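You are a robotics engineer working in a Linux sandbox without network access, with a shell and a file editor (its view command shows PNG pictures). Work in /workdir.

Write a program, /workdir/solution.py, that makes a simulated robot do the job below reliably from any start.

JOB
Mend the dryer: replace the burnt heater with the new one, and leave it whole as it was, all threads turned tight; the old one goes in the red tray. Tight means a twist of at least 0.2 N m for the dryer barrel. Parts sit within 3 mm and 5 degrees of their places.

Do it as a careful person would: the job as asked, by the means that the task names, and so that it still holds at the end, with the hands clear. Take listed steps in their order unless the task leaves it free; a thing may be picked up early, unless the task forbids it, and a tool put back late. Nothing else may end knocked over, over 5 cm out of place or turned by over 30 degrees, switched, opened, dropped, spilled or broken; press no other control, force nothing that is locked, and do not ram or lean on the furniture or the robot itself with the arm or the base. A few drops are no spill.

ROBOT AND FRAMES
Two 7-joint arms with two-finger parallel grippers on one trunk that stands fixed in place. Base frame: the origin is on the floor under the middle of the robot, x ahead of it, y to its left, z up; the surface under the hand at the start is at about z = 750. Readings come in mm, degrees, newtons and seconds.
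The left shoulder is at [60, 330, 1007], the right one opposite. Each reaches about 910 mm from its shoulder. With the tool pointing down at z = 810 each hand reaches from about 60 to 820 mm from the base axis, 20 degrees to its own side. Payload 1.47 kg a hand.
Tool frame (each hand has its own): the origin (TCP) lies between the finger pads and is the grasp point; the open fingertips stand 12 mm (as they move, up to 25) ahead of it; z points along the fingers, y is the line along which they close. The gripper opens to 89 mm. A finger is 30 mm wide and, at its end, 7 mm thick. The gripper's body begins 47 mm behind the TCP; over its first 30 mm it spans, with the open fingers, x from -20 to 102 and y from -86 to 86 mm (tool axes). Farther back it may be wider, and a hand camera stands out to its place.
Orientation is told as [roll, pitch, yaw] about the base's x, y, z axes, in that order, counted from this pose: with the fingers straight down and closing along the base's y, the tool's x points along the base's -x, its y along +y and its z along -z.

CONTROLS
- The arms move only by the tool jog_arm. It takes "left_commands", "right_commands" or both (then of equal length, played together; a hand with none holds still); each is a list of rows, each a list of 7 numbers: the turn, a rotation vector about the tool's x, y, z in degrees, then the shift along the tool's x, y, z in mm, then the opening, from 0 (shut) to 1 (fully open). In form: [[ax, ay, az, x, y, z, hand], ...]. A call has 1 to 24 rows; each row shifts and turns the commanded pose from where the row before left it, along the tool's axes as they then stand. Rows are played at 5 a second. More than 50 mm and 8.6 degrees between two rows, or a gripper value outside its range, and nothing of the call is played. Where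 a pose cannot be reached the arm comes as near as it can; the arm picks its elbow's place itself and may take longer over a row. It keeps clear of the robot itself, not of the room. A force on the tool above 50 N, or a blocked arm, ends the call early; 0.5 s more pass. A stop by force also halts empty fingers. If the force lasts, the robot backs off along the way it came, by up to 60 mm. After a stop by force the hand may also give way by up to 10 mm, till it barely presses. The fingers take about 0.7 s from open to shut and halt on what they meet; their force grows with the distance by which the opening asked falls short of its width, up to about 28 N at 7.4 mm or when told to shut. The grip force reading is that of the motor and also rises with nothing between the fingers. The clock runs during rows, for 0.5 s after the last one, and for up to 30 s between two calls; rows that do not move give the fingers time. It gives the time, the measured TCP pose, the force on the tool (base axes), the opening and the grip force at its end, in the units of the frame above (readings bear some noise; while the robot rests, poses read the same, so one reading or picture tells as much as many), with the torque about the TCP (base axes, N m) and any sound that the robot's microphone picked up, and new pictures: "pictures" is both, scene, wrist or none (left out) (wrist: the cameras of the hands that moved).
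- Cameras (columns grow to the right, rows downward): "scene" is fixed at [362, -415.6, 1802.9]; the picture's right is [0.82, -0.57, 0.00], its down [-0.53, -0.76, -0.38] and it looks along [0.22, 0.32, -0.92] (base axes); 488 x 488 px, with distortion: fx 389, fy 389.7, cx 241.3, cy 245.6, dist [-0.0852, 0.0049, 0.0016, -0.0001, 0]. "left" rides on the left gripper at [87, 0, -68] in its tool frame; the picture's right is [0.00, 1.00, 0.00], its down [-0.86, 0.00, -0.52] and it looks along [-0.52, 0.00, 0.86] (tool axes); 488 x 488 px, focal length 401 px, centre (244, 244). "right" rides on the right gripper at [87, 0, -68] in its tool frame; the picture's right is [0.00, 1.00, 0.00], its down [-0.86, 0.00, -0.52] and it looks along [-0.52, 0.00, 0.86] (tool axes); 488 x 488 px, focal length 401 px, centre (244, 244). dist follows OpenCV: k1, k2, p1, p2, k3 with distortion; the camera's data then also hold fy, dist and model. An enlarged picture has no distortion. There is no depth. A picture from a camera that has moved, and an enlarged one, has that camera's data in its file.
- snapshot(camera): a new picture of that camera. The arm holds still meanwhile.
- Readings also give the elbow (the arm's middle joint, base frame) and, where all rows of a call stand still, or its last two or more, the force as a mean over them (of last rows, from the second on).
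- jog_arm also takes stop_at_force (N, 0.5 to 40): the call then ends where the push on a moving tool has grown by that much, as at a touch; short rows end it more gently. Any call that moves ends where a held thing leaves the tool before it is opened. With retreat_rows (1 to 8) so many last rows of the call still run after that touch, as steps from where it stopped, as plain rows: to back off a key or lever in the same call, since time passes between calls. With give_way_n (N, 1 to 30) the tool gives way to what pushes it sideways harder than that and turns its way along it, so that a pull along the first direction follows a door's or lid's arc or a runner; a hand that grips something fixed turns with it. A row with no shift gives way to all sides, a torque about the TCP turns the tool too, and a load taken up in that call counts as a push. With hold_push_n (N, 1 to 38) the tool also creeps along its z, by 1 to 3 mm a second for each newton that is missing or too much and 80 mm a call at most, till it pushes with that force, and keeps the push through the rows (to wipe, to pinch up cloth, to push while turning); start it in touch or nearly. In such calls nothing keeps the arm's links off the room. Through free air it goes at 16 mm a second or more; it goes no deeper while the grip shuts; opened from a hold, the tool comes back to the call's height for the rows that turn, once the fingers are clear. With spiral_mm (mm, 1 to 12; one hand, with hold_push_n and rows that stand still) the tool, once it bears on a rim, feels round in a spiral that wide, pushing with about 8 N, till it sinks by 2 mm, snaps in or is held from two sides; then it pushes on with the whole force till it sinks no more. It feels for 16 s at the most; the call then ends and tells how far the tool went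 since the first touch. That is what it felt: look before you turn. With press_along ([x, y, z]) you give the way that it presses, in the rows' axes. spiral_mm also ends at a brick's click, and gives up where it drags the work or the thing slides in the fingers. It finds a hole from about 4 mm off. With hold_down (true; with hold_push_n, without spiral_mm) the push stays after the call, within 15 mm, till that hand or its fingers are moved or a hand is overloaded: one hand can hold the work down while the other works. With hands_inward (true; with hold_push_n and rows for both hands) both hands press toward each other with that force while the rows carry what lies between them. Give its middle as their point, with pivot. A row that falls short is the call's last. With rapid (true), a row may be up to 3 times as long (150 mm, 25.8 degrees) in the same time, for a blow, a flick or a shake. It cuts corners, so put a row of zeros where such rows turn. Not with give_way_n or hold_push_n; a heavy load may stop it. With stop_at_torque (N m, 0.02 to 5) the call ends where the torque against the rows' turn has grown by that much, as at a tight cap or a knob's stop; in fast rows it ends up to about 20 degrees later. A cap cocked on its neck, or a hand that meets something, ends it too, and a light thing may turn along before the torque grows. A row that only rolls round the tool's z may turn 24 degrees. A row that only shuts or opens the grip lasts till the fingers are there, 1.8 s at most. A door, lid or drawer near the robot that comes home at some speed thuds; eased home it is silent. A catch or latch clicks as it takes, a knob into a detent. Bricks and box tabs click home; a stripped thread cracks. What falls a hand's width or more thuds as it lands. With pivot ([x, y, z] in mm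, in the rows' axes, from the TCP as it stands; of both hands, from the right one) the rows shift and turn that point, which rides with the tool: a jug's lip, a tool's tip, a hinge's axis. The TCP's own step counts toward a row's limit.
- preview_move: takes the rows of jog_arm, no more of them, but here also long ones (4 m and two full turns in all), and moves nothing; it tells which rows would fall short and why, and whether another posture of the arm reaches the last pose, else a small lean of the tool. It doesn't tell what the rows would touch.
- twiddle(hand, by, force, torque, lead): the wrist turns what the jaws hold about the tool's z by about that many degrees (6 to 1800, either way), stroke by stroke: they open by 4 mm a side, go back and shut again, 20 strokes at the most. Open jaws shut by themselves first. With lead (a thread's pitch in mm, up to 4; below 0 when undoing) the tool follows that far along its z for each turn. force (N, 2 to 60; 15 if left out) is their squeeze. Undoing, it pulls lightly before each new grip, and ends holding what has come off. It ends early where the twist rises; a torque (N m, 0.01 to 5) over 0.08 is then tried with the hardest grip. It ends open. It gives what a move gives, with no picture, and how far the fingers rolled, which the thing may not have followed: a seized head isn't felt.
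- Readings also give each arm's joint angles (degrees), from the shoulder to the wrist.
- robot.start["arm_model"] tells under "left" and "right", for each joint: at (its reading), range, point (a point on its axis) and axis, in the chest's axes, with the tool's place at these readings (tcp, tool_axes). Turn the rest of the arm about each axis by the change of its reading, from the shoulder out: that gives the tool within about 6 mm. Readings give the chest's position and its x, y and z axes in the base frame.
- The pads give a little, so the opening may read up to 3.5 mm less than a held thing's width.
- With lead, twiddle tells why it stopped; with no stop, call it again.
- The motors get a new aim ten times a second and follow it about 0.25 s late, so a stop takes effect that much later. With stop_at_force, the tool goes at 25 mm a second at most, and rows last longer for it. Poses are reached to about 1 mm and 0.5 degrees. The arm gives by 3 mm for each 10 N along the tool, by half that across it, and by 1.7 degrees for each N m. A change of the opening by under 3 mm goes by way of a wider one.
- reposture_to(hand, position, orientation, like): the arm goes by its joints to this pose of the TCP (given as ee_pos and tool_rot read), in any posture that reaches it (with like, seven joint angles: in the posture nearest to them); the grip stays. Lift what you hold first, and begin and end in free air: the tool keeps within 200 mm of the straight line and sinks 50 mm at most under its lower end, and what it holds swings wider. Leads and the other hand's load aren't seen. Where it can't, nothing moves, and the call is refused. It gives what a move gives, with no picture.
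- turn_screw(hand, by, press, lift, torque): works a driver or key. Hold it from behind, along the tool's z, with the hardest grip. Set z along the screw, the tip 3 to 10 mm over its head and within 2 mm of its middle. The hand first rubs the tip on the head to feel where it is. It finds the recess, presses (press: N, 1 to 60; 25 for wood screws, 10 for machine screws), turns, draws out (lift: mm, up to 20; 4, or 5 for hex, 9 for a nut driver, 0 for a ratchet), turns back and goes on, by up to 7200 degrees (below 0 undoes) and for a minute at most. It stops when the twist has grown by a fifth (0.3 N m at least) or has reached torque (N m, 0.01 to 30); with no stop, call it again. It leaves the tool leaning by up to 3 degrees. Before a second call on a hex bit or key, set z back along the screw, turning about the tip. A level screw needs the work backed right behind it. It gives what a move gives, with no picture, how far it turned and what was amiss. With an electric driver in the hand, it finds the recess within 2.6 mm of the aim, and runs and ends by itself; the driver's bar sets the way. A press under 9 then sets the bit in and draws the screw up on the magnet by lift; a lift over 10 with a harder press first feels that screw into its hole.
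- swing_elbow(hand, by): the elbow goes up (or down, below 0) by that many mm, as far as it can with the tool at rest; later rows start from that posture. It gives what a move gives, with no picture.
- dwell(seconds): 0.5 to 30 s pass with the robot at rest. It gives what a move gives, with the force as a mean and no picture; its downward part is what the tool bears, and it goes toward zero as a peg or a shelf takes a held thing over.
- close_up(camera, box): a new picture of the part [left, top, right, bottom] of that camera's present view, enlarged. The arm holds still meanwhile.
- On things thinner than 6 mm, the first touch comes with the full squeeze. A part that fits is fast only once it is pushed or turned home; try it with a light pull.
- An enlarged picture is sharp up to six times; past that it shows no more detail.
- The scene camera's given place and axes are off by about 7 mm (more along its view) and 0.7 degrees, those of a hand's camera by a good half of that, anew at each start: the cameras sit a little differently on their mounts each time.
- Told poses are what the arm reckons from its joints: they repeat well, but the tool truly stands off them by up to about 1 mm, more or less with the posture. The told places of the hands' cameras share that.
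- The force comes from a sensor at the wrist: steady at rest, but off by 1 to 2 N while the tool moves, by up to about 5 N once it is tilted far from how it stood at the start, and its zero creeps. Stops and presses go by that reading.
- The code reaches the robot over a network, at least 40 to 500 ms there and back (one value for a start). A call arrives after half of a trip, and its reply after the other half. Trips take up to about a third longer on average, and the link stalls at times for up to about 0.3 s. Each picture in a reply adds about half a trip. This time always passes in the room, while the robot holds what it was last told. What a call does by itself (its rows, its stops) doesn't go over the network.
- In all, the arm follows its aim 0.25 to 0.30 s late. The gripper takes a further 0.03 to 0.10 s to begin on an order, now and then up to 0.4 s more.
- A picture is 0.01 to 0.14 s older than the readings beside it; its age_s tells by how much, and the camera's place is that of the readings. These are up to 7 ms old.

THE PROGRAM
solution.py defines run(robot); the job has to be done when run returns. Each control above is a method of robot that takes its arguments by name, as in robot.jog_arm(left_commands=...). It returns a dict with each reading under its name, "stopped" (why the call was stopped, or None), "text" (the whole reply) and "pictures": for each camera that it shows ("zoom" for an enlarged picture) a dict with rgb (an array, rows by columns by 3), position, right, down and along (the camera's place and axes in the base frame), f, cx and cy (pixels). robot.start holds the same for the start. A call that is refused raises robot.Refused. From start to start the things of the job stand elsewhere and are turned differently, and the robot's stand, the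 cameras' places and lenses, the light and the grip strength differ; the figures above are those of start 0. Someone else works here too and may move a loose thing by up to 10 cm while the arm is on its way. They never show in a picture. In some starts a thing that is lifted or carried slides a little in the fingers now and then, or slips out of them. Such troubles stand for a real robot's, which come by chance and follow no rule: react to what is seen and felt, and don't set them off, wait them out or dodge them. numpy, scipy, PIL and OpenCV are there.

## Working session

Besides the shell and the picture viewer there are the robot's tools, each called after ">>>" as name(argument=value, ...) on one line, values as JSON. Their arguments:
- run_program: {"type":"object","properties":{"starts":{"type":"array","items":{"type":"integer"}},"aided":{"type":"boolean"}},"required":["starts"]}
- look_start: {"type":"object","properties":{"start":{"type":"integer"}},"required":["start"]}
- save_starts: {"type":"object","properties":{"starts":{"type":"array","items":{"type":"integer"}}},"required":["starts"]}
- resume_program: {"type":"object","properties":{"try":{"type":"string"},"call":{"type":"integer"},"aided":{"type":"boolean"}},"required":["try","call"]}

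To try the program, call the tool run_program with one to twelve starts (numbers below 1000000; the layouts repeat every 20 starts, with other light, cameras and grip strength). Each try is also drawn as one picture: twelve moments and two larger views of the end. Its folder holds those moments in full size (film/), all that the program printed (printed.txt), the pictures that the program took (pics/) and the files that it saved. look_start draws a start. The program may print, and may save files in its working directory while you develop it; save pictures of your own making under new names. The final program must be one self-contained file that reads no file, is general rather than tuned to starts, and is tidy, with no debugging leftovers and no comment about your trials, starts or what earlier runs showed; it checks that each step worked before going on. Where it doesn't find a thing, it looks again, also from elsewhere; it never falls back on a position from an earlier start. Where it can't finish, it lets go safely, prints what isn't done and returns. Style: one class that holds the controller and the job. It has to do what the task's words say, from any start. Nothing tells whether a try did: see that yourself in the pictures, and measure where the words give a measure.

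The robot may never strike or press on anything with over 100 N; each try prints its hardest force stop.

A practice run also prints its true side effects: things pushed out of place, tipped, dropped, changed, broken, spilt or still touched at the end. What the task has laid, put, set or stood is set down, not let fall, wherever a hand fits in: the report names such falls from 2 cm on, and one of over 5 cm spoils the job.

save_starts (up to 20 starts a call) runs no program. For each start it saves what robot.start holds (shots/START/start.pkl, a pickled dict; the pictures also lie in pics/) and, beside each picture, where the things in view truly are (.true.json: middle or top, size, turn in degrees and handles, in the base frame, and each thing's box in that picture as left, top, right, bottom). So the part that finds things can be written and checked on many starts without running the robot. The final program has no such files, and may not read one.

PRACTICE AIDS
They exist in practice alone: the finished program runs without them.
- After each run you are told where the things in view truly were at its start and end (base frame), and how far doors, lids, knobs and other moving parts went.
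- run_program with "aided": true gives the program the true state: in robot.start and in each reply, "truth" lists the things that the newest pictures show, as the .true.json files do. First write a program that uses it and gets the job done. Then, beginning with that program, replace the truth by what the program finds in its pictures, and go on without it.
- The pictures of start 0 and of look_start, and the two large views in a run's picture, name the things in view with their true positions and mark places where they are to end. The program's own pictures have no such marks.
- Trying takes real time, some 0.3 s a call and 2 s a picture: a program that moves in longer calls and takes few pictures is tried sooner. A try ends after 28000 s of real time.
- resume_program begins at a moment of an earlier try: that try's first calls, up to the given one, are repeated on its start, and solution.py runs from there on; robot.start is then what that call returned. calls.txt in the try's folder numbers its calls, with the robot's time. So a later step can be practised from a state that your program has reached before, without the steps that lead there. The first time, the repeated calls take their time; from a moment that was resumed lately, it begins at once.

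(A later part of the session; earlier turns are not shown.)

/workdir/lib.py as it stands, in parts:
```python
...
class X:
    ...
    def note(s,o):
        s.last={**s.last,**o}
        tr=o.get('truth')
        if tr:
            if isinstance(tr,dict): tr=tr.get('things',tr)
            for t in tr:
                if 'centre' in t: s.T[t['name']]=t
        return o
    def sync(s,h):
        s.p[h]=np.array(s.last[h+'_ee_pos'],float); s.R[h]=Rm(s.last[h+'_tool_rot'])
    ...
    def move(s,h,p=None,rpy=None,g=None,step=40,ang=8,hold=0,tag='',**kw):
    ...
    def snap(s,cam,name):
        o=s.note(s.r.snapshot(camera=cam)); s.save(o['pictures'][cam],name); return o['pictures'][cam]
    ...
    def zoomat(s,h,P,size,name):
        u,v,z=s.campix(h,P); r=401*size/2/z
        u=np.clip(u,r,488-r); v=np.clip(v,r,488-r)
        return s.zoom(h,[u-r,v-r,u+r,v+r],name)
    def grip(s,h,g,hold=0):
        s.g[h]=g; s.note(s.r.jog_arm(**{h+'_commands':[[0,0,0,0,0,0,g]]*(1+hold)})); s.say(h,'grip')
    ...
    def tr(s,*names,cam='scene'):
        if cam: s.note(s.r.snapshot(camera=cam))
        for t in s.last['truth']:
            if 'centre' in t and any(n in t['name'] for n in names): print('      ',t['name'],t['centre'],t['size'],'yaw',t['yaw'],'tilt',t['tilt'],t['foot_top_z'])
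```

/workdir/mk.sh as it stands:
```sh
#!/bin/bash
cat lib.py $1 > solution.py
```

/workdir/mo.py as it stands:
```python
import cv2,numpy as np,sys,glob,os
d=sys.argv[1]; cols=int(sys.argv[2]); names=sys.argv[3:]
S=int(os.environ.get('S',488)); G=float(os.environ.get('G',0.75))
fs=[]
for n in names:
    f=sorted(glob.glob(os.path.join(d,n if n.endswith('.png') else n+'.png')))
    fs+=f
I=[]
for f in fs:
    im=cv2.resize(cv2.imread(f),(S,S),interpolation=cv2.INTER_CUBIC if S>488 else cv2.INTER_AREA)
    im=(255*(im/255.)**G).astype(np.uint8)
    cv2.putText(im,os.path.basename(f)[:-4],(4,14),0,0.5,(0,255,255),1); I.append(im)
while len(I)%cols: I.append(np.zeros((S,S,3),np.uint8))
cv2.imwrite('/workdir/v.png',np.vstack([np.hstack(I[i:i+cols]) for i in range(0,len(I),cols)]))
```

View /workdir/v.png

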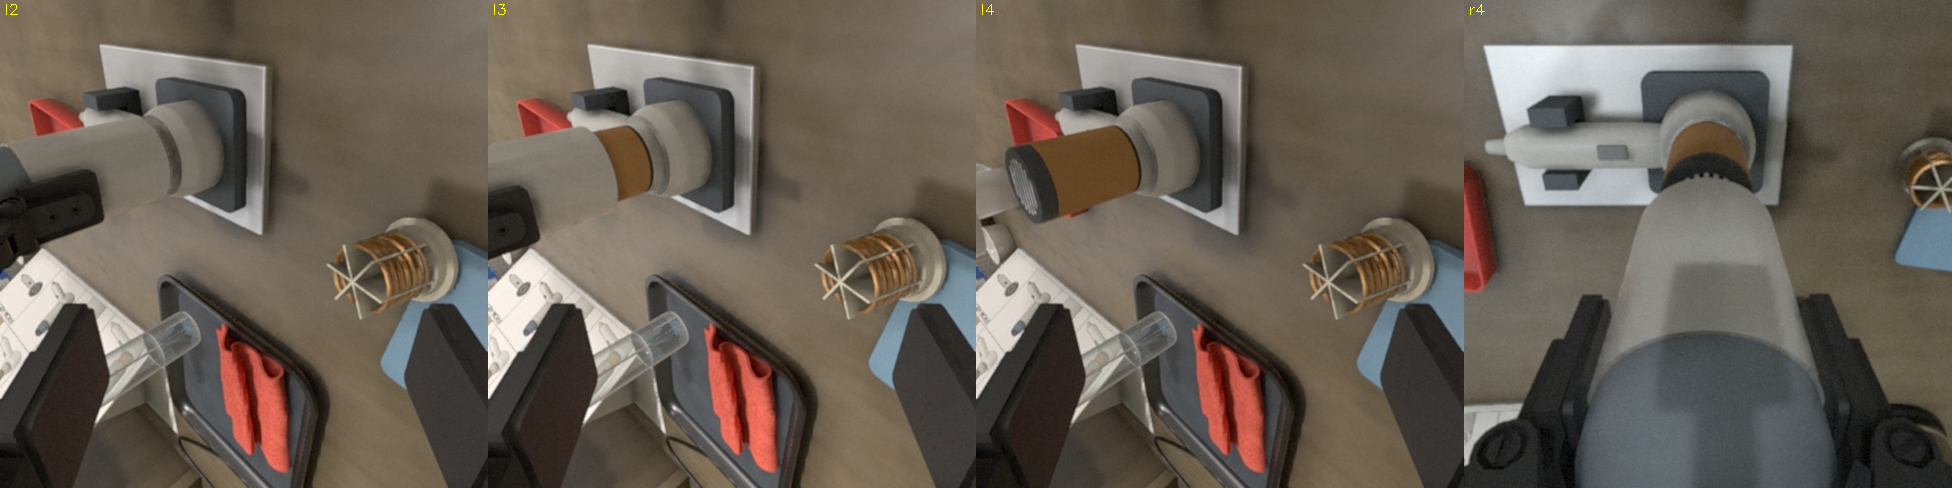

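```bash
cd /workdir; cat > e4.py <<'E'
def run(robot):
    x=X(robot); h='right'
    x.g[h]=0; x.g['left']=1
    D=np.array([480,15.7])
    P1=D+[-90,-340]; P2=D+[-90,-220]
    x.move(h,[*P1,988])
    x.move(h,[*P1,835])
    x.move(h,[*P1,820],stop_at_force=4,step=3)
    x.grip(h,1); x.tr('barrel',cam=h)
    x.move(h,[*P1,980])
    x.move(h,[*D,980],[0,0,0])
    x.zoomat(h,[*D,870],90,'g0')
    x.move(h,[*D,860],g=.8)
    x.grip(h,0)
    x.snap('left','l1');x.snap(h,'r1')
    for k in range(6):
        x.move(h,x.p[h]+[0,0,2],hold=2,tag='pull'); 
        x.tr('body','shield','grille','burnt',cam='left')
    x.move(h,[*D,950],step=10,hold=2)
    x.tr('body','shield','grille','burnt',cam='left')
    x.snap('left','l2');x.snap(h,'r2')
    x.zoomat('left',[*D,835],90,'l2z')
E
./mk.sh e4.py
```

```text
(no output)
```

>>> resume_program(try="runs/005_start0", call=60, aided=true)

```text
start 0: the program ran to its end; ended at 254 s after 29 calls; force stops 0; side effects: hd shield is still touched; hd grille is still touched; picture: runs/006_start0/film.png
truly, at the start (base frame, mm): new heater middle [507.0, 184.0, 779.0], turned -28.0 degrees; front grille middle [480.0, 15.0, 874.0], turned -90.0 degrees; dryer barrel middle [480.0, 15.0, 849.0], turned -90.0 degrees; dryer nozzle middle [480.0, 15.0, 903.0], turned -90.0 degrees; red tray top [551.0, -240.0, 754.0], turned -97.0 degrees; spare dryer body middle [480.0, -44.0, 793.0], turned -90.0 degrees; dryer jig middle [480.0, -30.0, 775.0], turned -90.0 degrees; red tray middle [551.0, -240.0, 765.0], turned -97.0 degrees; heater board middle [552.0, 246.0, 754.0], turned -99.0 degrees; spray trigger middle [736.0, -30.0, 917.0], turned to -0.0 degrees (shut 0.0, open 20.0)
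truly, at the end (base frame, mm): new heater middle [507.0, 184.0, 779.0], turned -28.0 degrees; heat shield middle [479.0, 16.0, 935.0], turned -90.0 degrees; front grille middle [479.0, 17.0, 964.0], turned -90.0 degrees; dryer barrel middle [390.0, -325.0, 795.0], turned -49.0 degrees; dryer nozzle middle [390.0, -325.0, 849.0], turned -49.0 degrees; burnt heater middle [480.0, 16.0, 838.0], turned -90.0 degrees; red tray top [551.0, -240.0, 754.0], turned -97.0 degrees; spare dryer body middle [480.0, -43.0, 793.0], turned -90.0 degrees; heater board middle [552.0, 246.0, 754.0], turned -99.0 degrees; dryer jig middle [480.0, -30.0, 775.0], turned -90.0 degrees; spray bottle middle [715.0, -36.0, 853.0], turned -165.0 degrees; red cloth middle [732.0, 69.0, 761.0], its own corners [[675.0, 14.0, 756.0], [659.0, 26.0, 757.0], [794.0, 29.0, 759.0], [808.0, 36.0, 756.0]], 43% lying open; red tray middle [551.0, -240.0, 765.0], turned -97.0 degrees; tray middle [760.0, 33.0, 759.0], turned -93.0 degrees; left desk drawer middle [520.0, 428.0, 628.0], slid to 0.0 (shut 0.0, open 350.0); middle desk drawer middle [520.0, -202.0, 628.0], slid to 0.0 (shut 0.0, open 350.0)
truly, parts that move: spray trigger turns from 0 (shut) to 20 (open) degrees: -0 at the start, -0 to -0 on the way, -0 at the end; middle desk drawer slides from 0 (shut) to 350 (open) mm: 0 at the start, 0 to 0 on the way, 0 at the end; left desk drawer slides from 0 (shut) to 350 (open) mm: 0 at the start, 0 to 0 on the way, 0 at the end; kettle lid turns from 0 (shut) to 80 (open) degrees: -0 at the start, -0 to -0 on the way, -0 at the end; kettle switch turns from 0 (shut) to 14 (open) degrees: 0 at the start, 0 to 0 on the way, 0 at the end
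1.7, -137.2]  
       heat shield [479.0, 16.0, 850.0] [47.0, 47.0, 55.0] yaw -90.0 tilt 0 [823.0, 878.0]
       front grille [480.0, 16.0, 880.0] [47.0, 47.0, 16.0] yaw -90.0 tilt 0 [872.0, 888.0]
       burnt heater [480.0, 16.0, 838.0] [47.0, 45.0, 48.0] yaw -90.0 tilt 0 [814.0, 862.0]
       spare dryer body [480.0, -43.0, 793.0] [183.0, 66.0, 70.0] yaw -90.0 tilt 0 [758.0, 828.0]
pull t 242.4 [479.1, 15.9, 867.5] [0.0, -0.1, -0.1] F [0.2, 0.3, -0.6] M [-0.03, 0.02, 0.01] w 47.3 28.2 J [30.4, 20.3, 10.1, 108.0, -4.6, 52.0, -137.2]  
       heat shield [479.0, 16.0, 852.0] [47.0, 47.0, 55.0] yaw -90.0 tilt 0 [825.0, 880.0]
       front grille [480.0, 16.0, 882.0] [47.0, 47.0, 16.0] yaw -90.0 tilt 0 [874.0, 890.0]
       burnt heater [480.0, 16.0, 838.0] [47.0, 45.0, 48.0] yaw -90.0 tilt 0 [814.0, 862.0]
       spare dryer body [480.0, -43.0, 793.0] [183.0, 66.0, 70.0] yaw -90.0 tilt 0 [758.0, 828.0]
pull t 244.7 [479.4, 15.7, 869.1] [0.0, -0.1, -0.1] F [0.3, 0.1, -0.8] M [-0.01, 0.04, 0.01] w 47.3 28.0 J [30.4, 20.2, 10.1, 107.9, -4.5, 52.2, -137.3]  
       heat shield [479.0, 16.0, 854.0] [47.0, 47.0, 55.0] yaw -90.0 tilt 0 [827.0, 882.0]
       front grille [480.0, 16.0, 884.0] [47.0, 47.0, 16.0] yaw -90.0 tilt 0 [876.0, 892.0]
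       burnt heater [480.0, 16.0, 838.0] [47.0, 45.0, 48.0] yaw -90.0 tilt 0 [814.0, 862.0]
       spare dryer body [480.0, -43.0, 793.0] [183.0, 66.0, 70.0] yaw -90.0 tilt 0 [758.0, 828.0]
pull t 247.0 [479.1, 15.8, 871.1] [0.0, -0.1, -0.1] F [0.1, 0.4, -0.6] M [-0.06, 0.02, 0.01] w 47.3 27.9 J [30.3, 20.0, 10.2, 107.8, -4.5, 52.5, -137.3]  
       heat shield [479.0, 16.0, 856.0] [47.0, 47.0, 55.0] yaw -90.0 tilt 0 [829.0, 884.0]
       front grille [480.0, 16.0, 886.0] [47.0, 47.0, 16.0] yaw -90.0 tilt 0 [878.0, 894.0]
       burnt heater [480.0, 16.0, 838.0] [47.0, 45.0, 48.0] yaw -90.0 tilt 0 [814.0, 862.0]
       spare dryer body [480.0, -43.0, 793.0] [183.0, 66.0, 70.0] yaw -90.0 tilt 0 [758.0, 828.0]
move t 250.8 [479.0, 16.7, 950.1] [0.0, -0.1, -0.1] F [0.2, 0.1, -0.7] M [-0.01, 0.04, 0.01] w 47.3 27.9 J [29.6, 15.0, 11.3, 101.2, -3.3, 64.0, -138.1]  
       heat shield [479.0, 16.0, 935.0] [47.0, 47.0, 55.0] yaw -90.0 tilt 0 [907.0, 962.0]
       front grille [479.0, 17.0, 964.0] [47.0, 47.0, 16.0] yaw -90.0 tilt 0 [956.0, 972.0]
       burnt heater [480.0, 16.0, 838.0] [47.0, 45.0, 48.0] yaw -90.0 tilt 0 [814.0, 862.0]
       spare dryer body [480.0, -43.0, 793.0] [183.0, 66.0, 70.0] yaw -90.0 tilt 0 [758.0, 828.0]
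```

```bash
cd /workdir; cut -c1-130 runs/006_start0/printed.txt | head -24; tail -6 runs/006_start0/calls.txt; python3 mo.py runs/006_start0 3 g0 l1 r1 l2 r2 l2z
```

```text
move t 215.0 [389.6, -324.5, 988.3] [0.1, -0.2, 0.0] F [0.1, 0.1, -0.7] M [-0.01, 0.03, 0.01] w 55.9 27.6 J [9.7, -28.8, -7.5, 140
move t 216.8 [389.8, -324.8, 836.2] [0.0, -0.2, -0.2] F [0.3, -0.2, -0.5] M [0.03, 0.04, 0.01] w 55.9 27.5 J [10.8, -14.2, -10.4, 
move t 219.1 [390.4, -324.7, 823.5] [0.0, -0.2, -0.1] F [-0.3, -0.1, -0.1] M [0.01, -0.03, 0.02] w 55.9 27.5 J [11.0, -11.9, -10.6
     ["stopped in row 5 (right hand): the force on the tool changed by as much as was asked; the commanded pose now lies on the ro
grip t 220.7 [390.5, -324.7, 823.5] [0.0, -0.2, -0.1] F [-0.1, 0.1, -0.1] M [-0.01, -0.02, 0.01] w 88.4 0.1 J [11.0, -11.9, -10.6,
       dryer barrel [390.0, -325.0, 795.0] [57.0, 56.0, 90.0] yaw -49.0 tilt 0 [750.0, 840.0]
move t 223.3 [388.9, -323.9, 979.5] [0.1, -0.3, 0.0] F [0.3, 0.3, 0.2] M [-0.05, 0.05, 0.01] w 88.4 0.1 J [13.8, -29.1, -11.1, 141
move t 226.9 [478.6, 15.3, 979.4] [0.0, -0.1, 0.0] F [0.4, -0.1, 0.0] M [0.01, 0.07, 0.02] w 88.4 0.1 J [30.9, 13.7, 9.7, 98.0, -2
move t 230.0 [479.5, 16.0, 859.4] [0.0, -0.1, -0.1] F [0.4, 0.2, -0.4] M [-0.03, 0.06, 0.01] w 71.6 0.1 J [30.5, 21.0, 9.9, 108.4,
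grip t 232.3 [479.5, 15.9, 859.3] [0.0, -0.1, -0.1] F [0.5, -0.1, 0.1] M [0.02, 0.08, 0.01] w 47.3 27.5 J [30.5, 21.1, 9.9, 108.4,
pull t 235.4 [479.2, 15.6, 861.7] [0.0, -0.1, -0.1] F [0.1, 0.1, -1.0] M [-0.01, 0.02, 0.01] w 47.3 27.4 J [30.5, 20.8, 10.0, 108.
       heat shield [479.0, 16.0, 847.0] [47.0, 47.0, 55.0] yaw -90.0 tilt 0 [819.0, 874.0]
       front grille [480.0, 16.0, 876.0] [47.0, 47.0, 16.0] yaw -90.0 tilt 0 [868.0, 884.0]
       burnt heater [480.0, 16.0, 840.0] [47.0, 45.0, 48.0] yaw -90.0 tilt 0 [816.0, 864.0]
       spare dryer body [480.0, -43.0, 793.0] [183.0, 66.0, 70.0] yaw -90.0 tilt 0 [758.0, 828.0]
pull t 237.8 [479.2, 15.7, 863.7] [0.0, -0.1, -0.1] F [0.3, 0.4, -0.8] M [-0.06, 0.06, 0.01] w 47.3 28.0 J [30.4, 20.6, 10.0, 108.
       heat shield [479.0, 16.0, 849.0] [47.0, 47.0, 55.0] yaw -90.0 tilt 0 [821.0, 876.0]
       front grille [480.0, 16.0, 878.0] [47.0, 47.0, 16.0] yaw -90.0 tilt 0 [870.0, 886.0]
       burnt heater [480.0, 16.0, 838.0] [47.0, 45.0, 48.0] yaw -90.0 tilt 0 [814.0, 862.0]
       spare dryer body [480.0, -43.0, 793.0] [183.0, 66.0, 70.0] yaw -90.0 tilt 0 [758.0, 828.0]
pull t 240.1 [479.2, 15.8, 865.4] [0.0, -0.1, -0.1] F [0.4, 0.4, -0.6] M [-0.07, 0.06, 0.02] w 47.3 27.7 J [30.4, 20.5, 10.1, 108.
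       heat shield [479.0, 16.0, 850.0] [47.0, 47.0, 55.0] yaw -90.0 tilt 0 [823.0, 878.0]
       front grille [480.0, 16.0, 880.0] [47.0, 47.0, 16.0] yaw -90.0 tilt 0 [872.0, 888.0]
       burnt heater [480.0, 16.0, 838.0] [47.0, 45.0, 48.0] yaw -90.0 tilt 0 [814.0, 862.0]
84 247.6 s snapshot
85 250.8 s jog_arm
86 251.4 s snapshot
87 252.1 s snapshot
88 252.8 s snapshot
89 253.5 s close_up
```

View /workdir/v.png

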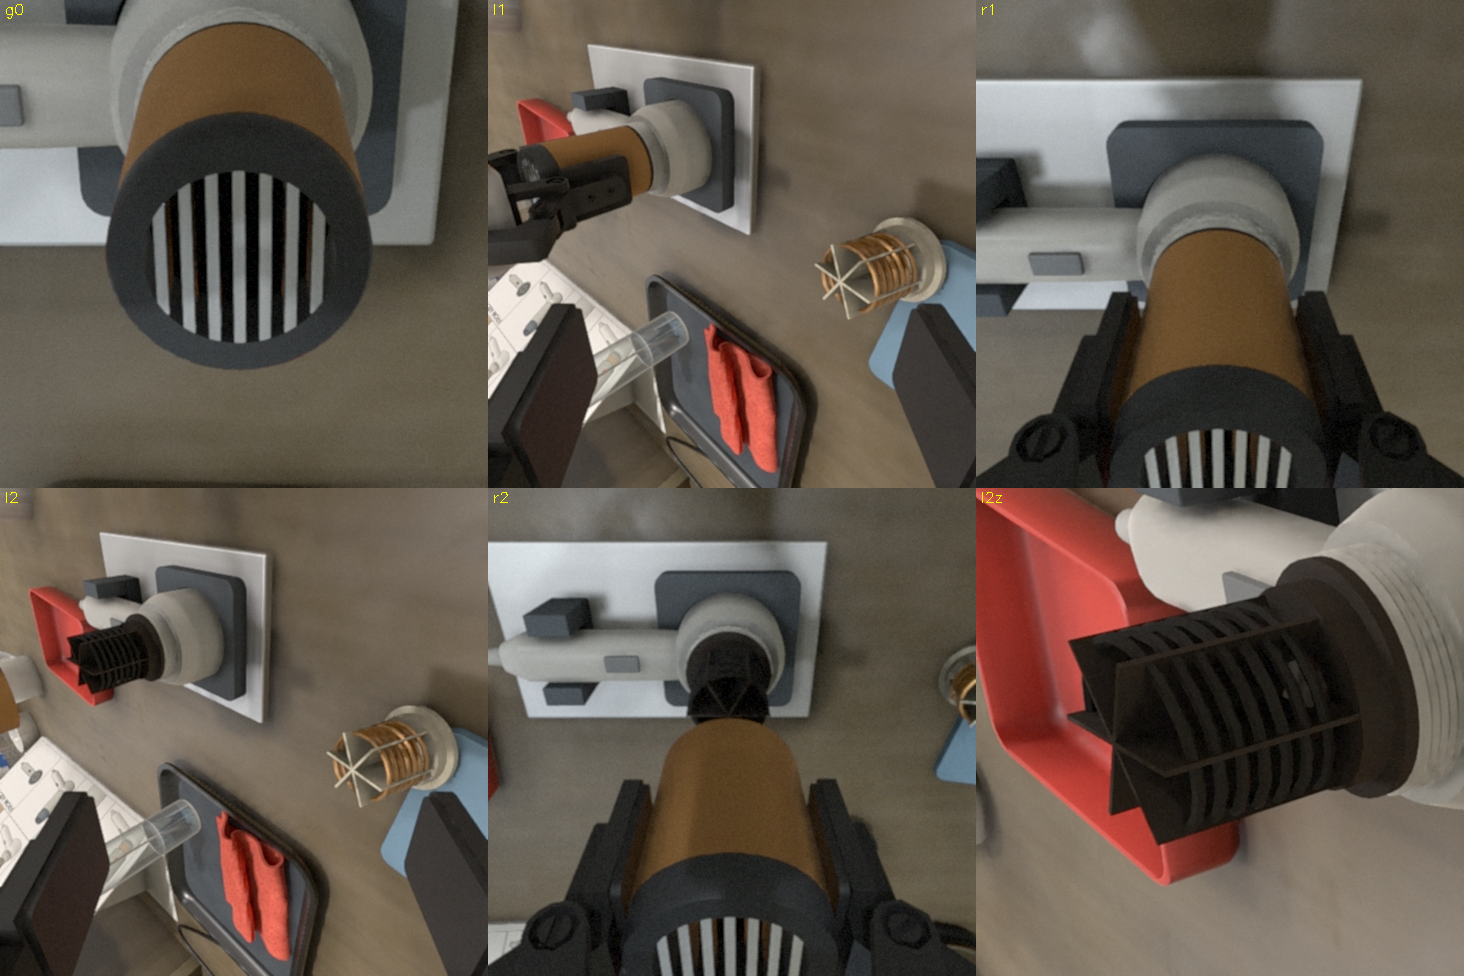

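```bash
cd /workdir; cat > e5.py <<'E'
def run(robot):
    x=X(robot); h='right'
    x.g[h]=0; x.g['left']=1
    D=np.array([479.7,15.9])
    P1=D+[-90,-340]; P2=D+[-90,-220]
    x.move(h,[*P2,950])
    x.move(h,[*P2,805])
    x.move(h,[*P2,785],stop_at_force=4,step=3)
    x.grip(h,1); x.tr('shield','grille',cam=h)
    x.move(h,[*P2,960])
    x.move(h,[D[0]+80,D[1],960],[0,0,0])
    x.move(h,[D[0]+50,D[1],930],[0,0,0])
    x.zoomat(h,[*D,845],75,'b0')
    x.move(h,[*D,930],[0,0,0])
    x.zoomat(h,[*D,840],75,'b1')
    x.move(h,[*D,855],g=.8)
    x.grip(h,0)
    x.snap('left','l1');x.snap(h,'r1')
    for k in range(4):
        x.move(h,x.p[h]+[0,0,2],hold=2,tag='pull'); 
        x.tr('body','burnt',cam='left')
    x.move(h,[*D,920],step=10,hold=2)
    x.tr('body','burnt',cam='left')
    x.snap('left','l2');x.snap(h,'r2')
    x.zoomat('left',[*D,820],70,'l2z')
    x.zoomat(h,[*D,820],70,'r2z')
    x.move(h,[*D,980],step=20)
    x.move(h,[D[0]-40,D[1]+20,990],[90,0,0])
    x.move('left',[D[0]-10,D[1]+190,990],[-80,0,0])
    x.snap('left','l3')
    x.zoomat('left',[D[0]-40,D[1]+60,990],70,'l3z')
E
./mk.sh e5.py
```

```text
(no output)
```

>>> resume_program(try="runs/006_start0", call=85, aided=true)

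```text
start 0: the program ran to its end; ended at 302 s after 34 calls; force stops 0; side effects: hd burnt is still touched; picture: runs/007_start0/film.png
truly, at the start (base frame, mm): new heater middle [507.0, 184.0, 779.0], turned -28.0 degrees; front grille middle [480.0, 15.0, 874.0], turned -90.0 degrees; dryer barrel middle [480.0, 15.0, 849.0], turned -90.0 degrees; dryer nozzle middle [480.0, 15.0, 903.0], turned -90.0 degrees; red tray top [551.0, -240.0, 754.0], turned -97.0 degrees; spare dryer body middle [480.0, -44.0, 793.0], turned -90.0 degrees; dryer jig middle [480.0, -30.0, 775.0], turned -90.0 degrees; red tray middle [551.0, -240.0, 765.0], turned -97.0 degrees; heater board middle [552.0, 246.0, 754.0], turned -99.0 degrees; spray trigger middle [736.0, -30.0, 917.0], turned to -0.0 degrees (shut 0.0, open 20.0)
truly, at the end (base frame, mm): new heater middle [507.0, 184.0, 779.0], turned -28.0 degrees; heat shield middle [391.0, -205.0, 777.0], turned -85.0 degrees; front grille middle [391.0, -205.0, 807.0], turned -87.0 degrees; dryer barrel middle [390.0, -325.0, 795.0], turned -49.0 degrees; dryer nozzle middle [390.0, -325.0, 849.0], turned -49.0 degrees; burnt heater middle [440.0, 51.0, 991.0], turned 53.0 degrees; red tray top [551.0, -240.0, 754.0], turned -97.0 degrees; spare dryer body middle [480.0, -43.0, 793.0], turned -90.0 degrees; dryer jig middle [480.0, -30.0, 775.0], turned -90.0 degrees; heater board middle [552.0, 246.0, 754.0], turned -99.0 degrees; spray trigger middle [736.0, -30.0, 917.0], turned to -0.0 degrees (shut 0.0, open 20.0); spray bottle middle [715.0, -36.0, 853.0], turned -165.0 degrees; red cloth middle [732.0, 69.0, 761.0], its own corners [[675.0, 14.0, 756.0], [659.0, 26.0, 757.0],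 [794.0, 29.0, 759.0], [808.0, 36.0, 756.0]], 43% lying open; red tray middle [551.0, -240.0, 765.0], turned -97.0 degrees; tray middle [760.0, 33.0, 759.0], turned -93.0 degrees; kettle switch middle [878.0, 134.0, 947.0], turned to 0.0 degrees (shut 0.0, open 14.0)
truly, parts that move: spray trigger turns from 0 (shut) to 20 (open) degrees: -0 at the start, -0 to -0 on the way, -0 at the end; left desk drawer slides from 0 (shut) to 350 (open) mm: 0 at the start, 0 to 0 on the way, 0 at the end; kettle lid turns from 0 (shut) to 80 (open) degrees: -0 at the start, -0 to -0 on the way, -0 at the end; middle desk drawer slides from 0 (shut) to 350 (open) mm: 0 at the start, 0 to 0 on the way, 0 at the end; kettle switch turns from 0 (shut) to 14 (open) degrees: 0 at the start, 0 to 0 on the way, 0 at the end
 61.1, -138.3]  
move t 271.9 [479.4, 15.6, 854.6] [0.0, 0.1, 0.0] F [0.1, 0.2, 0.0] M [-0.03, 0.01, 0.01] w 70.7 0.0 J [29.6, 21.6, 10.8, 108.5, -5.0, 50.4, -137.0]  
grip t 274.0 [479.4, 15.1, 854.5] [0.1, 0.0, 0.0] F [0.1, 0.0, 0.2] M [-0.01, 0.03, 0.0] w 38.1 27.2 J [29.6, 21.5, 10.8, 108.7, -5.0, 50.3, -137.1]  
pull t 277.1 [479.4, 15.4, 856.7] [0.1, 0.0, 0.0] F [0.4, 0.2, -0.2] M [-0.03, 0.07, 0.0] w 38.1 26.9 J [29.6, 21.3, 10.8, 108.6, -5.0, 50.6, -137.1]  
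       burnt heater [480.0, 15.0, 840.0] [47.0, 45.0, 48.0] yaw -90.0 tilt 0 [816.0, 864.0]
       spare dryer body [480.0, -43.0, 793.0] [183.0, 66.0, 70.0] yaw -90.0 tilt 0 [758.0, 828.0]
pull t 279.5 [479.6, 15.1, 858.5] [0.0, 0.0, 0.0] F [0.1, -0.1, -0.4] M [0.01, 0.01, 0.02] w 38.1 26.8 J [29.5, 21.1, 10.9, 108.4, -4.9, 50.9, -137.1]  
       burnt heater [480.0, 15.0, 842.0] [47.0, 45.0, 48.0] yaw -90.0 tilt 0 [818.0, 866.0]
       spare dryer body [480.0, -43.0, 793.0] [183.0, 66.0, 70.0] yaw -90.0 tilt 0 [758.0, 828.0]
pull t 281.7 [479.5, 15.2, 860.7] [0.1, 0.0, 0.0] F [0.5, -0.4, -0.3] M [0.06, 0.07, 0.01] w 38.1 27.7 J [29.5, 21.0, 10.9, 108.3, -4.9, 51.1, -137.2]  
       burnt heater [480.0, 15.0, 844.0] [47.0, 45.0, 48.0] yaw -90.0 tilt 0 [820.0, 868.0]
       spare dryer body [480.0, -43.0, 793.0] [183.0, 66.0, 70.0] yaw -90.0 tilt 0 [758.0, 828.0]
pull t 284.3 [479.4, 15.2, 862.7] [0.1, 0.0, 0.0] F [0.2, -0.2, -0.6] M [0.03, 0.03, 0.02] w 38.1 26.9 J [29.5, 20.8, 10.9, 108.2, -4.9, 51.4, -137.2]  
       burnt heater [480.0, 15.0, 846.0] [47.0, 45.0, 48.0] yaw -90.0 tilt 0 [822.0, 870.0]
       spare dryer body [480.0, -43.0, 793.0] [183.0, 66.0, 70.0] yaw -90.0 tilt 0 [758.0, 828.0]
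move t 287.7 [479.3, 15.2, 920.0] [0.1, 0.0, 0.0] F [0.1, 0.2, -0.5] M [-0.03, 0.01, 0.01] w 38.1 26.8 J [28.8, 16.6, 11.8, 104.2, -3.8, 59.6, -137.9]  
       burnt heater [480.0, 15.0, 903.0] [47.0, 45.0, 48.0] yaw -90.0 tilt 0 [879.0, 927.0]
       spare dryer body [480.0, -43.0, 793.0] [183.0, 66.0, 70.0] yaw -90.0 tilt 0 [758.0, 828.0]
move t 293.0 [479.9, 15.0, 980.4] [0.1, 0.1, 0.0] F [0.6, 0.2, -0.6] M [-0.03, 0.08, 0.0] w 38.1 27.4 J [28.3, 13.9, 12.5, 97.7, -3.1, 68.7, -138.4]  
move t 297.6 [439.3, 34.7, 990.5] [90.3, 0.1, 0.2] F [3.9, -0.7, -1.1] M [0.06, -0.04, 0.58] w 38.1 27.3 J [-57.6, 103.0, 82.8, 139.8, -46.3, 9.3, -147.1]  
move t 299.9 [470.3, 206.1, 990.0] [-80.0, -0.2, 0.0] F [-0.8, 0.8, 0.3] M [-0.02, -0.01, 0.09] w 88.7 0.0 J [85.5, -84.1, -88.3, 137.0, -5.4, 47.6, -175.3]
```

```bash
cd /workdir; cut -c1-230 runs/007_start0/printed.txt | head -9; python3 mo.py runs/007_start0 4 b0 b1 r1 l2z r2 r2z l3 l3z
```

```text
move t 253.1 [389.6, -205.7, 950.1] [-0.1, 0.0, 0.0] F [0.3, 0.3, -0.3] M [-0.05, 0.06, 0.0] w 47.3 27.2 J [19.3, -21.7, 1.3, 141.3, 0.4, 60.5, -159.7]  
move t 254.9 [390.0, -204.9, 805.9] [-0.2, 0.0, 0.0] F [0.3, 0.1, -0.9] M [-0.03, 0.04, 0.01] w 47.3 27.1 J [19.7, -4.3, 1.1, 152.5, -0.3, 31.9, -158.9]  
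move t 257.2 [390.3, -204.7, 792.7] [-0.2, 0.0, 0.0] F [0.2, -0.4, 0.1] M [0.05, 0.05, 0.01] w 47.3 27.7 J [19.7, -1.7, 1.2, 152.7, -0.4, 29.1, -158.8] STOP stopped in row 7 (right hand): the force on the tool changed by as much a
     ["stopped in row 7 (right hand): the force on the tool changed by as much as was asked; the commanded pose now lies on the row's line, as far along as the tool got"]
grip t 258.9 [390.2, -204.8, 792.6] [-0.2, 0.0, 0.0] F [0.1, -0.2, 0.4] M [0.04, 0.03, 0.01] w 88.7 0.1 J [19.6, -1.8, 1.2, 152.7, -0.3, 29.1, -158.9]  
       heat shield [391.0, -205.0, 777.0] [47.0, 47.0, 55.0] yaw -85.0 tilt 0 [750.0, 805.0]
       front grille [391.0, -205.0, 807.0] [47.0, 47.0, 16.0] yaw -87.0 tilt 0 [799.0, 815.0]
move t 261.7 [389.6, -205.2, 960.3] [-0.1, -0.1, 0.1] F [0.0, 0.2, 0.0] M [-0.05, 0.0, 0.0] w 88.7 0.0 J [20.2, -22.4, 0.5, 140.2, 0.1, 62.1, -159.4]  
move t 265.1 [560.0, 14.4, 960.8] [0.1, 0.0, 0.0] F [0.3, 0.2, 0.0] M [-0.03, 0.04, 0.02] w 88.7 0.1 J [28.2, 27.7, 8.4, 81.0, -4.0, 71.6, -143.1]  
```

View /workdir/v.png

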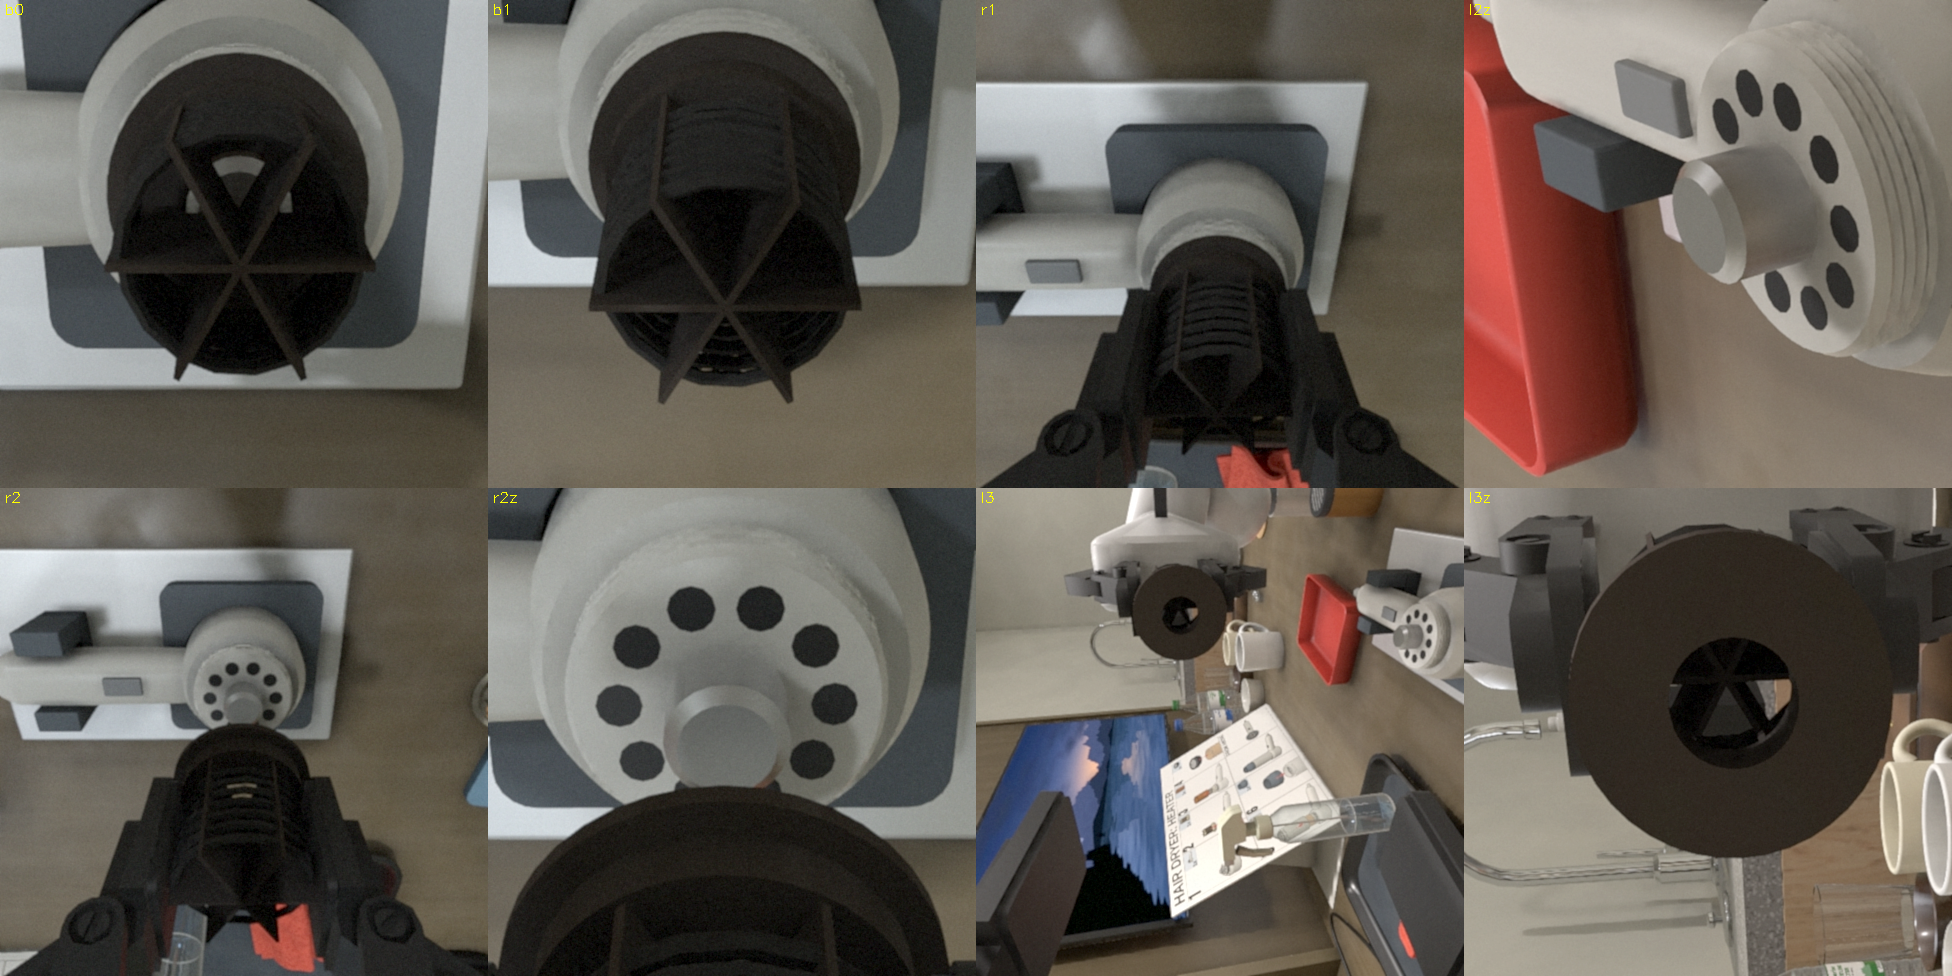

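```bash
cd /workdir; cat > e6.py <<'E'
class A(X):
    def say(s,h,tag=''):
        o=s.last
        print(tag,'t',o['clock'],o[h+'_ee_pos'],o[h+'_tool_rot'],'F',o[h+'_force'],'Mz',o[h+'_moment'][2],'w',o[h+'_gripper_width'],o[h+'_finger_force'],'J7',o[h+'_joint angles'][6],'STOP' if o['stopped'] else '')
        ex=[l[:110] for l in o['text'].split('\n') if not l.startswith(('left_','right_','chest','clock','truth','stopped in row')) and 'allow a turn' not in l]
        if ex: print('    ',ex)
    def go(s,h,p,yaw=None,**kw):
        s.sync(h); return s.move(h,p,None if yaw is None else [0,0,yaw],**kw)
    def roll(s,h,deg,step=20,dz=0,**kw):
        n=int(np.ceil(abs(deg)/step)); rows=[[0,0,-deg/n,0,0,-dz/n,s.g[h]]]*n
        for i in range(0,n,24):
            o=s.note(s.r.jog_arm(**{h+'_commands':rows[i:i+24]},**kw))
            if o['stopped']: break
        s.sync(h); s.say(h,'roll %g'%deg); return o
    def see(s,h,*names):
        s.tr(*names,cam=h); return s.T
    def put(s,h,xy,z,yaw,g=.8,f=4):
        s.go(h,[*xy,z+14],yaw); s.go(h,[*xy,z-6],yaw,stop_at_force=f,step=2,tag='down'); s.grip(h,g)
def run(robot):
    x=A(robot); h='right'
    D=np.array(x.T['dryer nozzle']['centre'][:2])
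    P1=D+[-85,-345]; P2=D+[-85,-225]
    x.go('left',[D[0]-100,D[1]+280,1020],0)
    x.go(h,[*D,980],0); x.go(h,[*D,980],0)
    x.go(h,[*D,878],0,g=.85);x.go(h,[*D,878],0)
    for k in range(4):
        x.roll(h,-270); x.go(h,[*D,878+1.5*k],-270); x.grip(h,0)
        if k==0:
            for i in range(4): x.roll(h,2)
            x.roll(h,262,step=8,dz=1.5)
        else: x.roll(h,270+(20 if k==3 else 0),step=8,dz=1.5)
        x.see(h,'barrel','body')
        if k<3: x.grip(h,.85)
    x.go(h,[*D,895],20,step=3,hold=2); x.see(h,'barrel','body')
    x.go(h,[*D,975],0,step=10); x.see(h,'barrel','nozzle')
    x.go(h,[*P1,975],0); x.see(h,'barrel','nozzle'); x.put(h,P1,824,0,1); x.see(h,'barrel','nozzle')
    x.go(h,[*P1,960]); x.go(h,[*D,960],0); x.go(h,[*D,860],0,g=.8); x.go(h,[*D,860],0); x.grip(h,0)
    x.go(h,[*D,920],0,step=6); x.see(h,'shield','grille','burnt'); x.go(h,[*P2,920],0); x.see(h,'shield','grille');x.put(h,P2,793,0); x.see(h,'shield','grille')
    x.go(h,[*P2,940]); x.go(h,[*D,940],0); x.go(h,[*D,855],0); x.go(h,[*D,855],0); x.grip(h,0)
    x.go(h,[*D,890],0,step=6); x.see(h,'burnt'); 
    x.note(robot.snapshot(camera='scene'))
    TR=np.array(x.T['red tray']['centre'][:2])
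    x.go(h,[*TR,890],0); x.see(h,'burnt','red tray'); TR=np.array(x.T['red tray']['centre'][:2]); x.go(h,[*TR,890],0); x.put(h,TR,795,0,.7); x.see(h,'burnt','red tray')
    x.go(h,[*TR,980],0); x.go(h,[*P1,980],0)
    h='left'
    H=x.T['new heater']['centre']
    x.go(h,[H[0],H[1],920],0); x.see(h,'new h'); t=x.T['new heater']; H=t['centre']
    yaw=(t['yaw']+90)%60
    x.go(h,[H[0],H[1],920],yaw,g=.8); x.go(h,[H[0],H[1],H[2]+15],yaw,step=15); x.grip(h,0); x.see(h,'new h')
    x.go(h,[H[0],H[1],890],yaw,step=15); x.see(h,'new h'); x.go(h,[*D,890],0); x.go(h,[*D,880],0); x.see(h,'new h','body')
    off=np.array(x.T['new heater']['centre'])-x.last[h+'_ee_pos']
    x.put(h,D-off[:2],838-off[2],0,f=5);  x.see(h,'new h','body')
    x.go(h,[*D,950],0); x.go(h,[D[0]-100,D[1]+280,1020],0)
    h='right'
    x.go(h,[*P2,940],0); x.see(h,'shield','grille'); P2=x.T['heat shield']['centre'][:2]
    x.go(h,[*P2,940],0); x.go(h,[*P2,793],0); x.go(h,[*P2,793],0); x.grip(h,0); x.go(h,[*P2,920],0,step=15); x.see(h,'shield','grille')
    x.go(h,[*D,920],0); x.go(h,[*D,915],0); x.see(h,'shield','grille'); x.go(h,[*D,880],0,stop_at_force=5,step=4); x.put(h,D,860,0,f=5); x.see(h,'shield','grille','new h')
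    x.go(h,[*D,980],0,g=.8); x.go(h,[*P1,980],0,g=1); x.see(h,'barrel','nozzle'); P1=x.T['dryer barrel']['centre'][:2]
    x.go(h,[*P1,980],0); x.go(h,[*P1,824],0);x.go(h,[*P1,824],0); x.grip(h,0); x.go(h,[*P1,975],0,step=15); x.see(h,'barrel','nozzle')
    x.go(h,[*D,975],0);x.go(h,[*D,965],0); x.see(h,'barrel','nozzle'); x.go(h,[*D,900],0,stop_at_force=5,step=4); x.go(h,[*D,878],0,stop_at_force=5,step=2); x.see(h,'barrel','body','grille')
    for k in range(6):
        o=x.roll(h,-270,step=8,dz=-1.5,stop_at_torque=0.15); x.see(h,'barrel','body')
        if o['stopped']: break
        x.grip(h,.85); z=x.p[h][2]; x.roll(h,270); x.go(h,[*D,z],0); x.grip(h,0)
    for k in range(6):
        x.roll(h,-1.5); x.note(robot.dwell(seconds=.5)); x.say(h,'dwell'); x.see(h,'barrel','body')
E
./mk.sh e6.py
```

```text
(no output)
```

>>> run_program(starts=[2], aided=true)

```text
start 2: the program ran to its end; ended at 337 s after 166 calls; force stops 0; side effects: hd barrel is still touched; hd nozzle is still touched; picture: runs/008_start2/film.png
truly, at the start (base frame, mm): new heater middle [418.0, 86.0, 774.0], turned 86.0 degrees; front grille middle [480.0, -35.0, 874.0], turned -90.0 degrees; dryer barrel middle [480.0, -35.0, 849.0], turned -90.0 degrees; dryer nozzle middle [480.0, -35.0, 903.0], turned -90.0 degrees; red tray top [551.0, -298.0, 754.0], turned -86.0 degrees; spare dryer body middle [480.0, -94.0, 793.0], turned -90.0 degrees; red tray middle [551.0, -298.0, 765.0], turned -86.0 degrees; dryer jig middle [480.0, -80.0, 775.0], turned -90.0 degrees; spray trigger middle [736.0, -80.0, 917.0], turned to -0.0 degrees (shut 0.0, open 20.0); heater board middle [530.0, 191.0, 754.0], turned -74.0 degrees; spray bottle middle [715.0,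 -86.0, 853.0], turned -165.0 degrees
truly, at the end (base frame, mm): new heater middle [480.0, -35.0, 838.0], turned 29.0 degrees; dryer barrel middle [481.0, -35.0, 849.0], turned -83.0 degrees; dryer nozzle middle [480.0, -35.0, 903.0], turned -83.0 degrees; spare dryer body middle [480.0, -93.0, 793.0], turned -91.0 degrees; dryer jig middle [480.0, -80.0, 775.0], turned -90.0 degrees; spray bottle middle [715.0, -86.0, 853.0], turned -165.0 degrees; heater board middle [530.0, 191.0, 754.0], turned -74.0 degrees; red cloth middle [732.0, 19.0, 761.0], its own corners [[675.0, -36.0, 756.0], [659.0, -24.0, 757.0], [794.0, -21.0, 759.0], [808.0, -14.0, 756.0]], 43% lying open; red tray middle [551.0, -298.0, 765.0], turned -86.0 degrees; tray middle [760.0, -17.0, 759.0], turned -93.0 degrees; middle desk drawer middle [520.0, -252.0, 628.0], slid to 0.0 (shut 0.0, open 350.0); kettle switch middle [878.0, 84.0, 947.0], turned to 0.0 degrees (shut 0.0, open 14.0); left desk drawer middle [520.0, 378.0, 628.0], slid to 0.0 (shut 0.0, open 350.0); kettle middle [882.0, 158.0, 858.0], turned -93.0 degrees
truly, parts that move: spray trigger turns from 0 (shut) to 20 (open) degrees: -0 at the start, -0 to -0 on the way, -0 at the end; left desk drawer slides from 0 (shut) to 350 (open) mm: 0 at the start, 0 to 0 on the way, 0 at the end; middle desk drawer slides from 0 (shut) to 350 (open) mm: 0 at the start, 0 to 0 on the way, 0 at the end; kettle switch turns from 0 (shut) to 14 (open) degrees: 0 at the start, 0 to 0 on the way, 0 at the end
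dryer body [480.0, -93.0, 793.0] [183.0, 66.0, 70.0] yaw -89.0 tilt 0 [757.0, 829.0]
roll -1.5 t 317.5 [480.1, -36.4, 881.2] [0.0, -0.3, 103.8] F [0.5, 0.0, 0.3] Mz 0.01 w 55.6 28.1 J7 131.0 
dwell t 318.9 [479.9, -35.7, 881.1] [0.0, -0.4, 103.8] F [0.0, 0.2, -0.1] Mz 0.02 w 55.6 27.5 J7 131.0 
       dryer barrel [480.0, -35.0, 850.0] [57.0, 56.0, 90.0] yaw -76.0 tilt 1 [804.0, 895.0]
       spare dryer body [480.0, -93.0, 793.0] [183.0, 66.0, 70.0] yaw -90.0 tilt 1 [757.0, 829.0]
roll -1.5 t 320.9 [480.0, -35.7, 881.0] [-0.1, -0.3, 102.7] F [0.6, 0.2, 0.0] Mz 0.24 w 55.6 28.2 J7 132.1 
dwell t 322.4 [480.0, -35.7, 881.0] [-0.1, -0.3, 102.7] F [0.9, 0.5, -0.3] Mz 0.24 w 55.6 27.2 J7 132.1 
       dryer barrel [480.0, -35.0, 850.0] [57.0, 56.0, 90.0] yaw -77.0 tilt 1 [804.0, 895.0]
       spare dryer body [480.0, -93.0, 793.0] [183.0, 66.0, 70.0] yaw -91.0 tilt 1 [757.0, 829.0]
roll -1.5 t 324.5 [479.9, -35.6, 880.9] [-0.1, -0.3, 101.3] F [0.4, 0.3, -0.1] Mz 0.25 w 55.6 27.4 J7 133.4 
dwell t 326.0 [480.0, -35.6, 880.9] [-0.1, -0.3, 101.3] F [0.2, 0.2, 0.0] Mz 0.23 w 55.6 27.5 J7 133.4 
       dryer barrel [481.0, -35.0, 850.0] [57.0, 56.0, 90.0] yaw -79.0 tilt 0 [804.0, 895.0]
       spare dryer body [480.0, -93.0, 793.0] [183.0, 66.0, 70.0] yaw -91.0 tilt 0 [757.0, 829.0]
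roll -1.5 t 327.9 [480.0, -35.6, 880.9] [-0.1, -0.3, 99.8] F [0.6, 0.3, -0.3] Mz 0.27 w 55.6 27.6 J7 134.8 
dwell t 329.4 [480.0, -35.6, 880.9] [-0.1, -0.3, 99.8] F [0.2, 0.1, -0.2] Mz 0.25 w 55.6 27.3 J7 134.8 
       dryer barrel [481.0, -35.0, 850.0] [57.0, 56.0, 90.0] yaw -80.0 tilt 0 [804.0, 895.0]
       spare dryer body [480.0, -93.0, 793.0] [183.0, 66.0, 70.0] yaw -91.0 tilt 0 [757.0, 829.0]
roll -1.5 t 331.4 [480.0, -35.6, 880.8] [-0.1, -0.3, 98.3] F [0.2, 0.2, 0.0] Mz 0.29 w 55.6 27.8 J7 136.1 
dwell t 333.0 [480.0, -35.5, 880.8] [-0.1, -0.3, 98.3] F [0.0, 0.3, -0.5] Mz 0.28 w 55.6 28.0 J7 136.2 
       dryer barrel [481.0, -35.0, 849.0] [57.0, 56.0, 90.0] yaw -82.0 tilt 0 [804.0, 895.0]
       spare dryer body [480.0, -93.0, 793.0] [183.0, 66.0, 70.0] yaw -91.0 tilt 0 [757.0, 829.0]
roll -1.5 t 334.9 [480.0, -35.5, 880.7] [0.0, -0.3, 96.8] F [0.0, 0.5, 0.1] Mz 0.28 w 55.6 27.8 J7 137.5 
dwell t 336.4 [480.0, -35.5, 880.7] [0.0, -0.3, 96.8] F [0.5, 0.3, -0.2] Mz 0.29 w 55.6 27.5 J7 137.6 
       dryer barrel [481.0, -35.0, 849.0] [57.0, 56.0, 90.0] yaw -83.0 tilt 0 [804.0, 895.0]
       spare dryer body [480.0, -93.0, 793.0] [183.0, 66.0, 70.0] yaw -91.0 tilt 0 [757.0, 829.0]
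```

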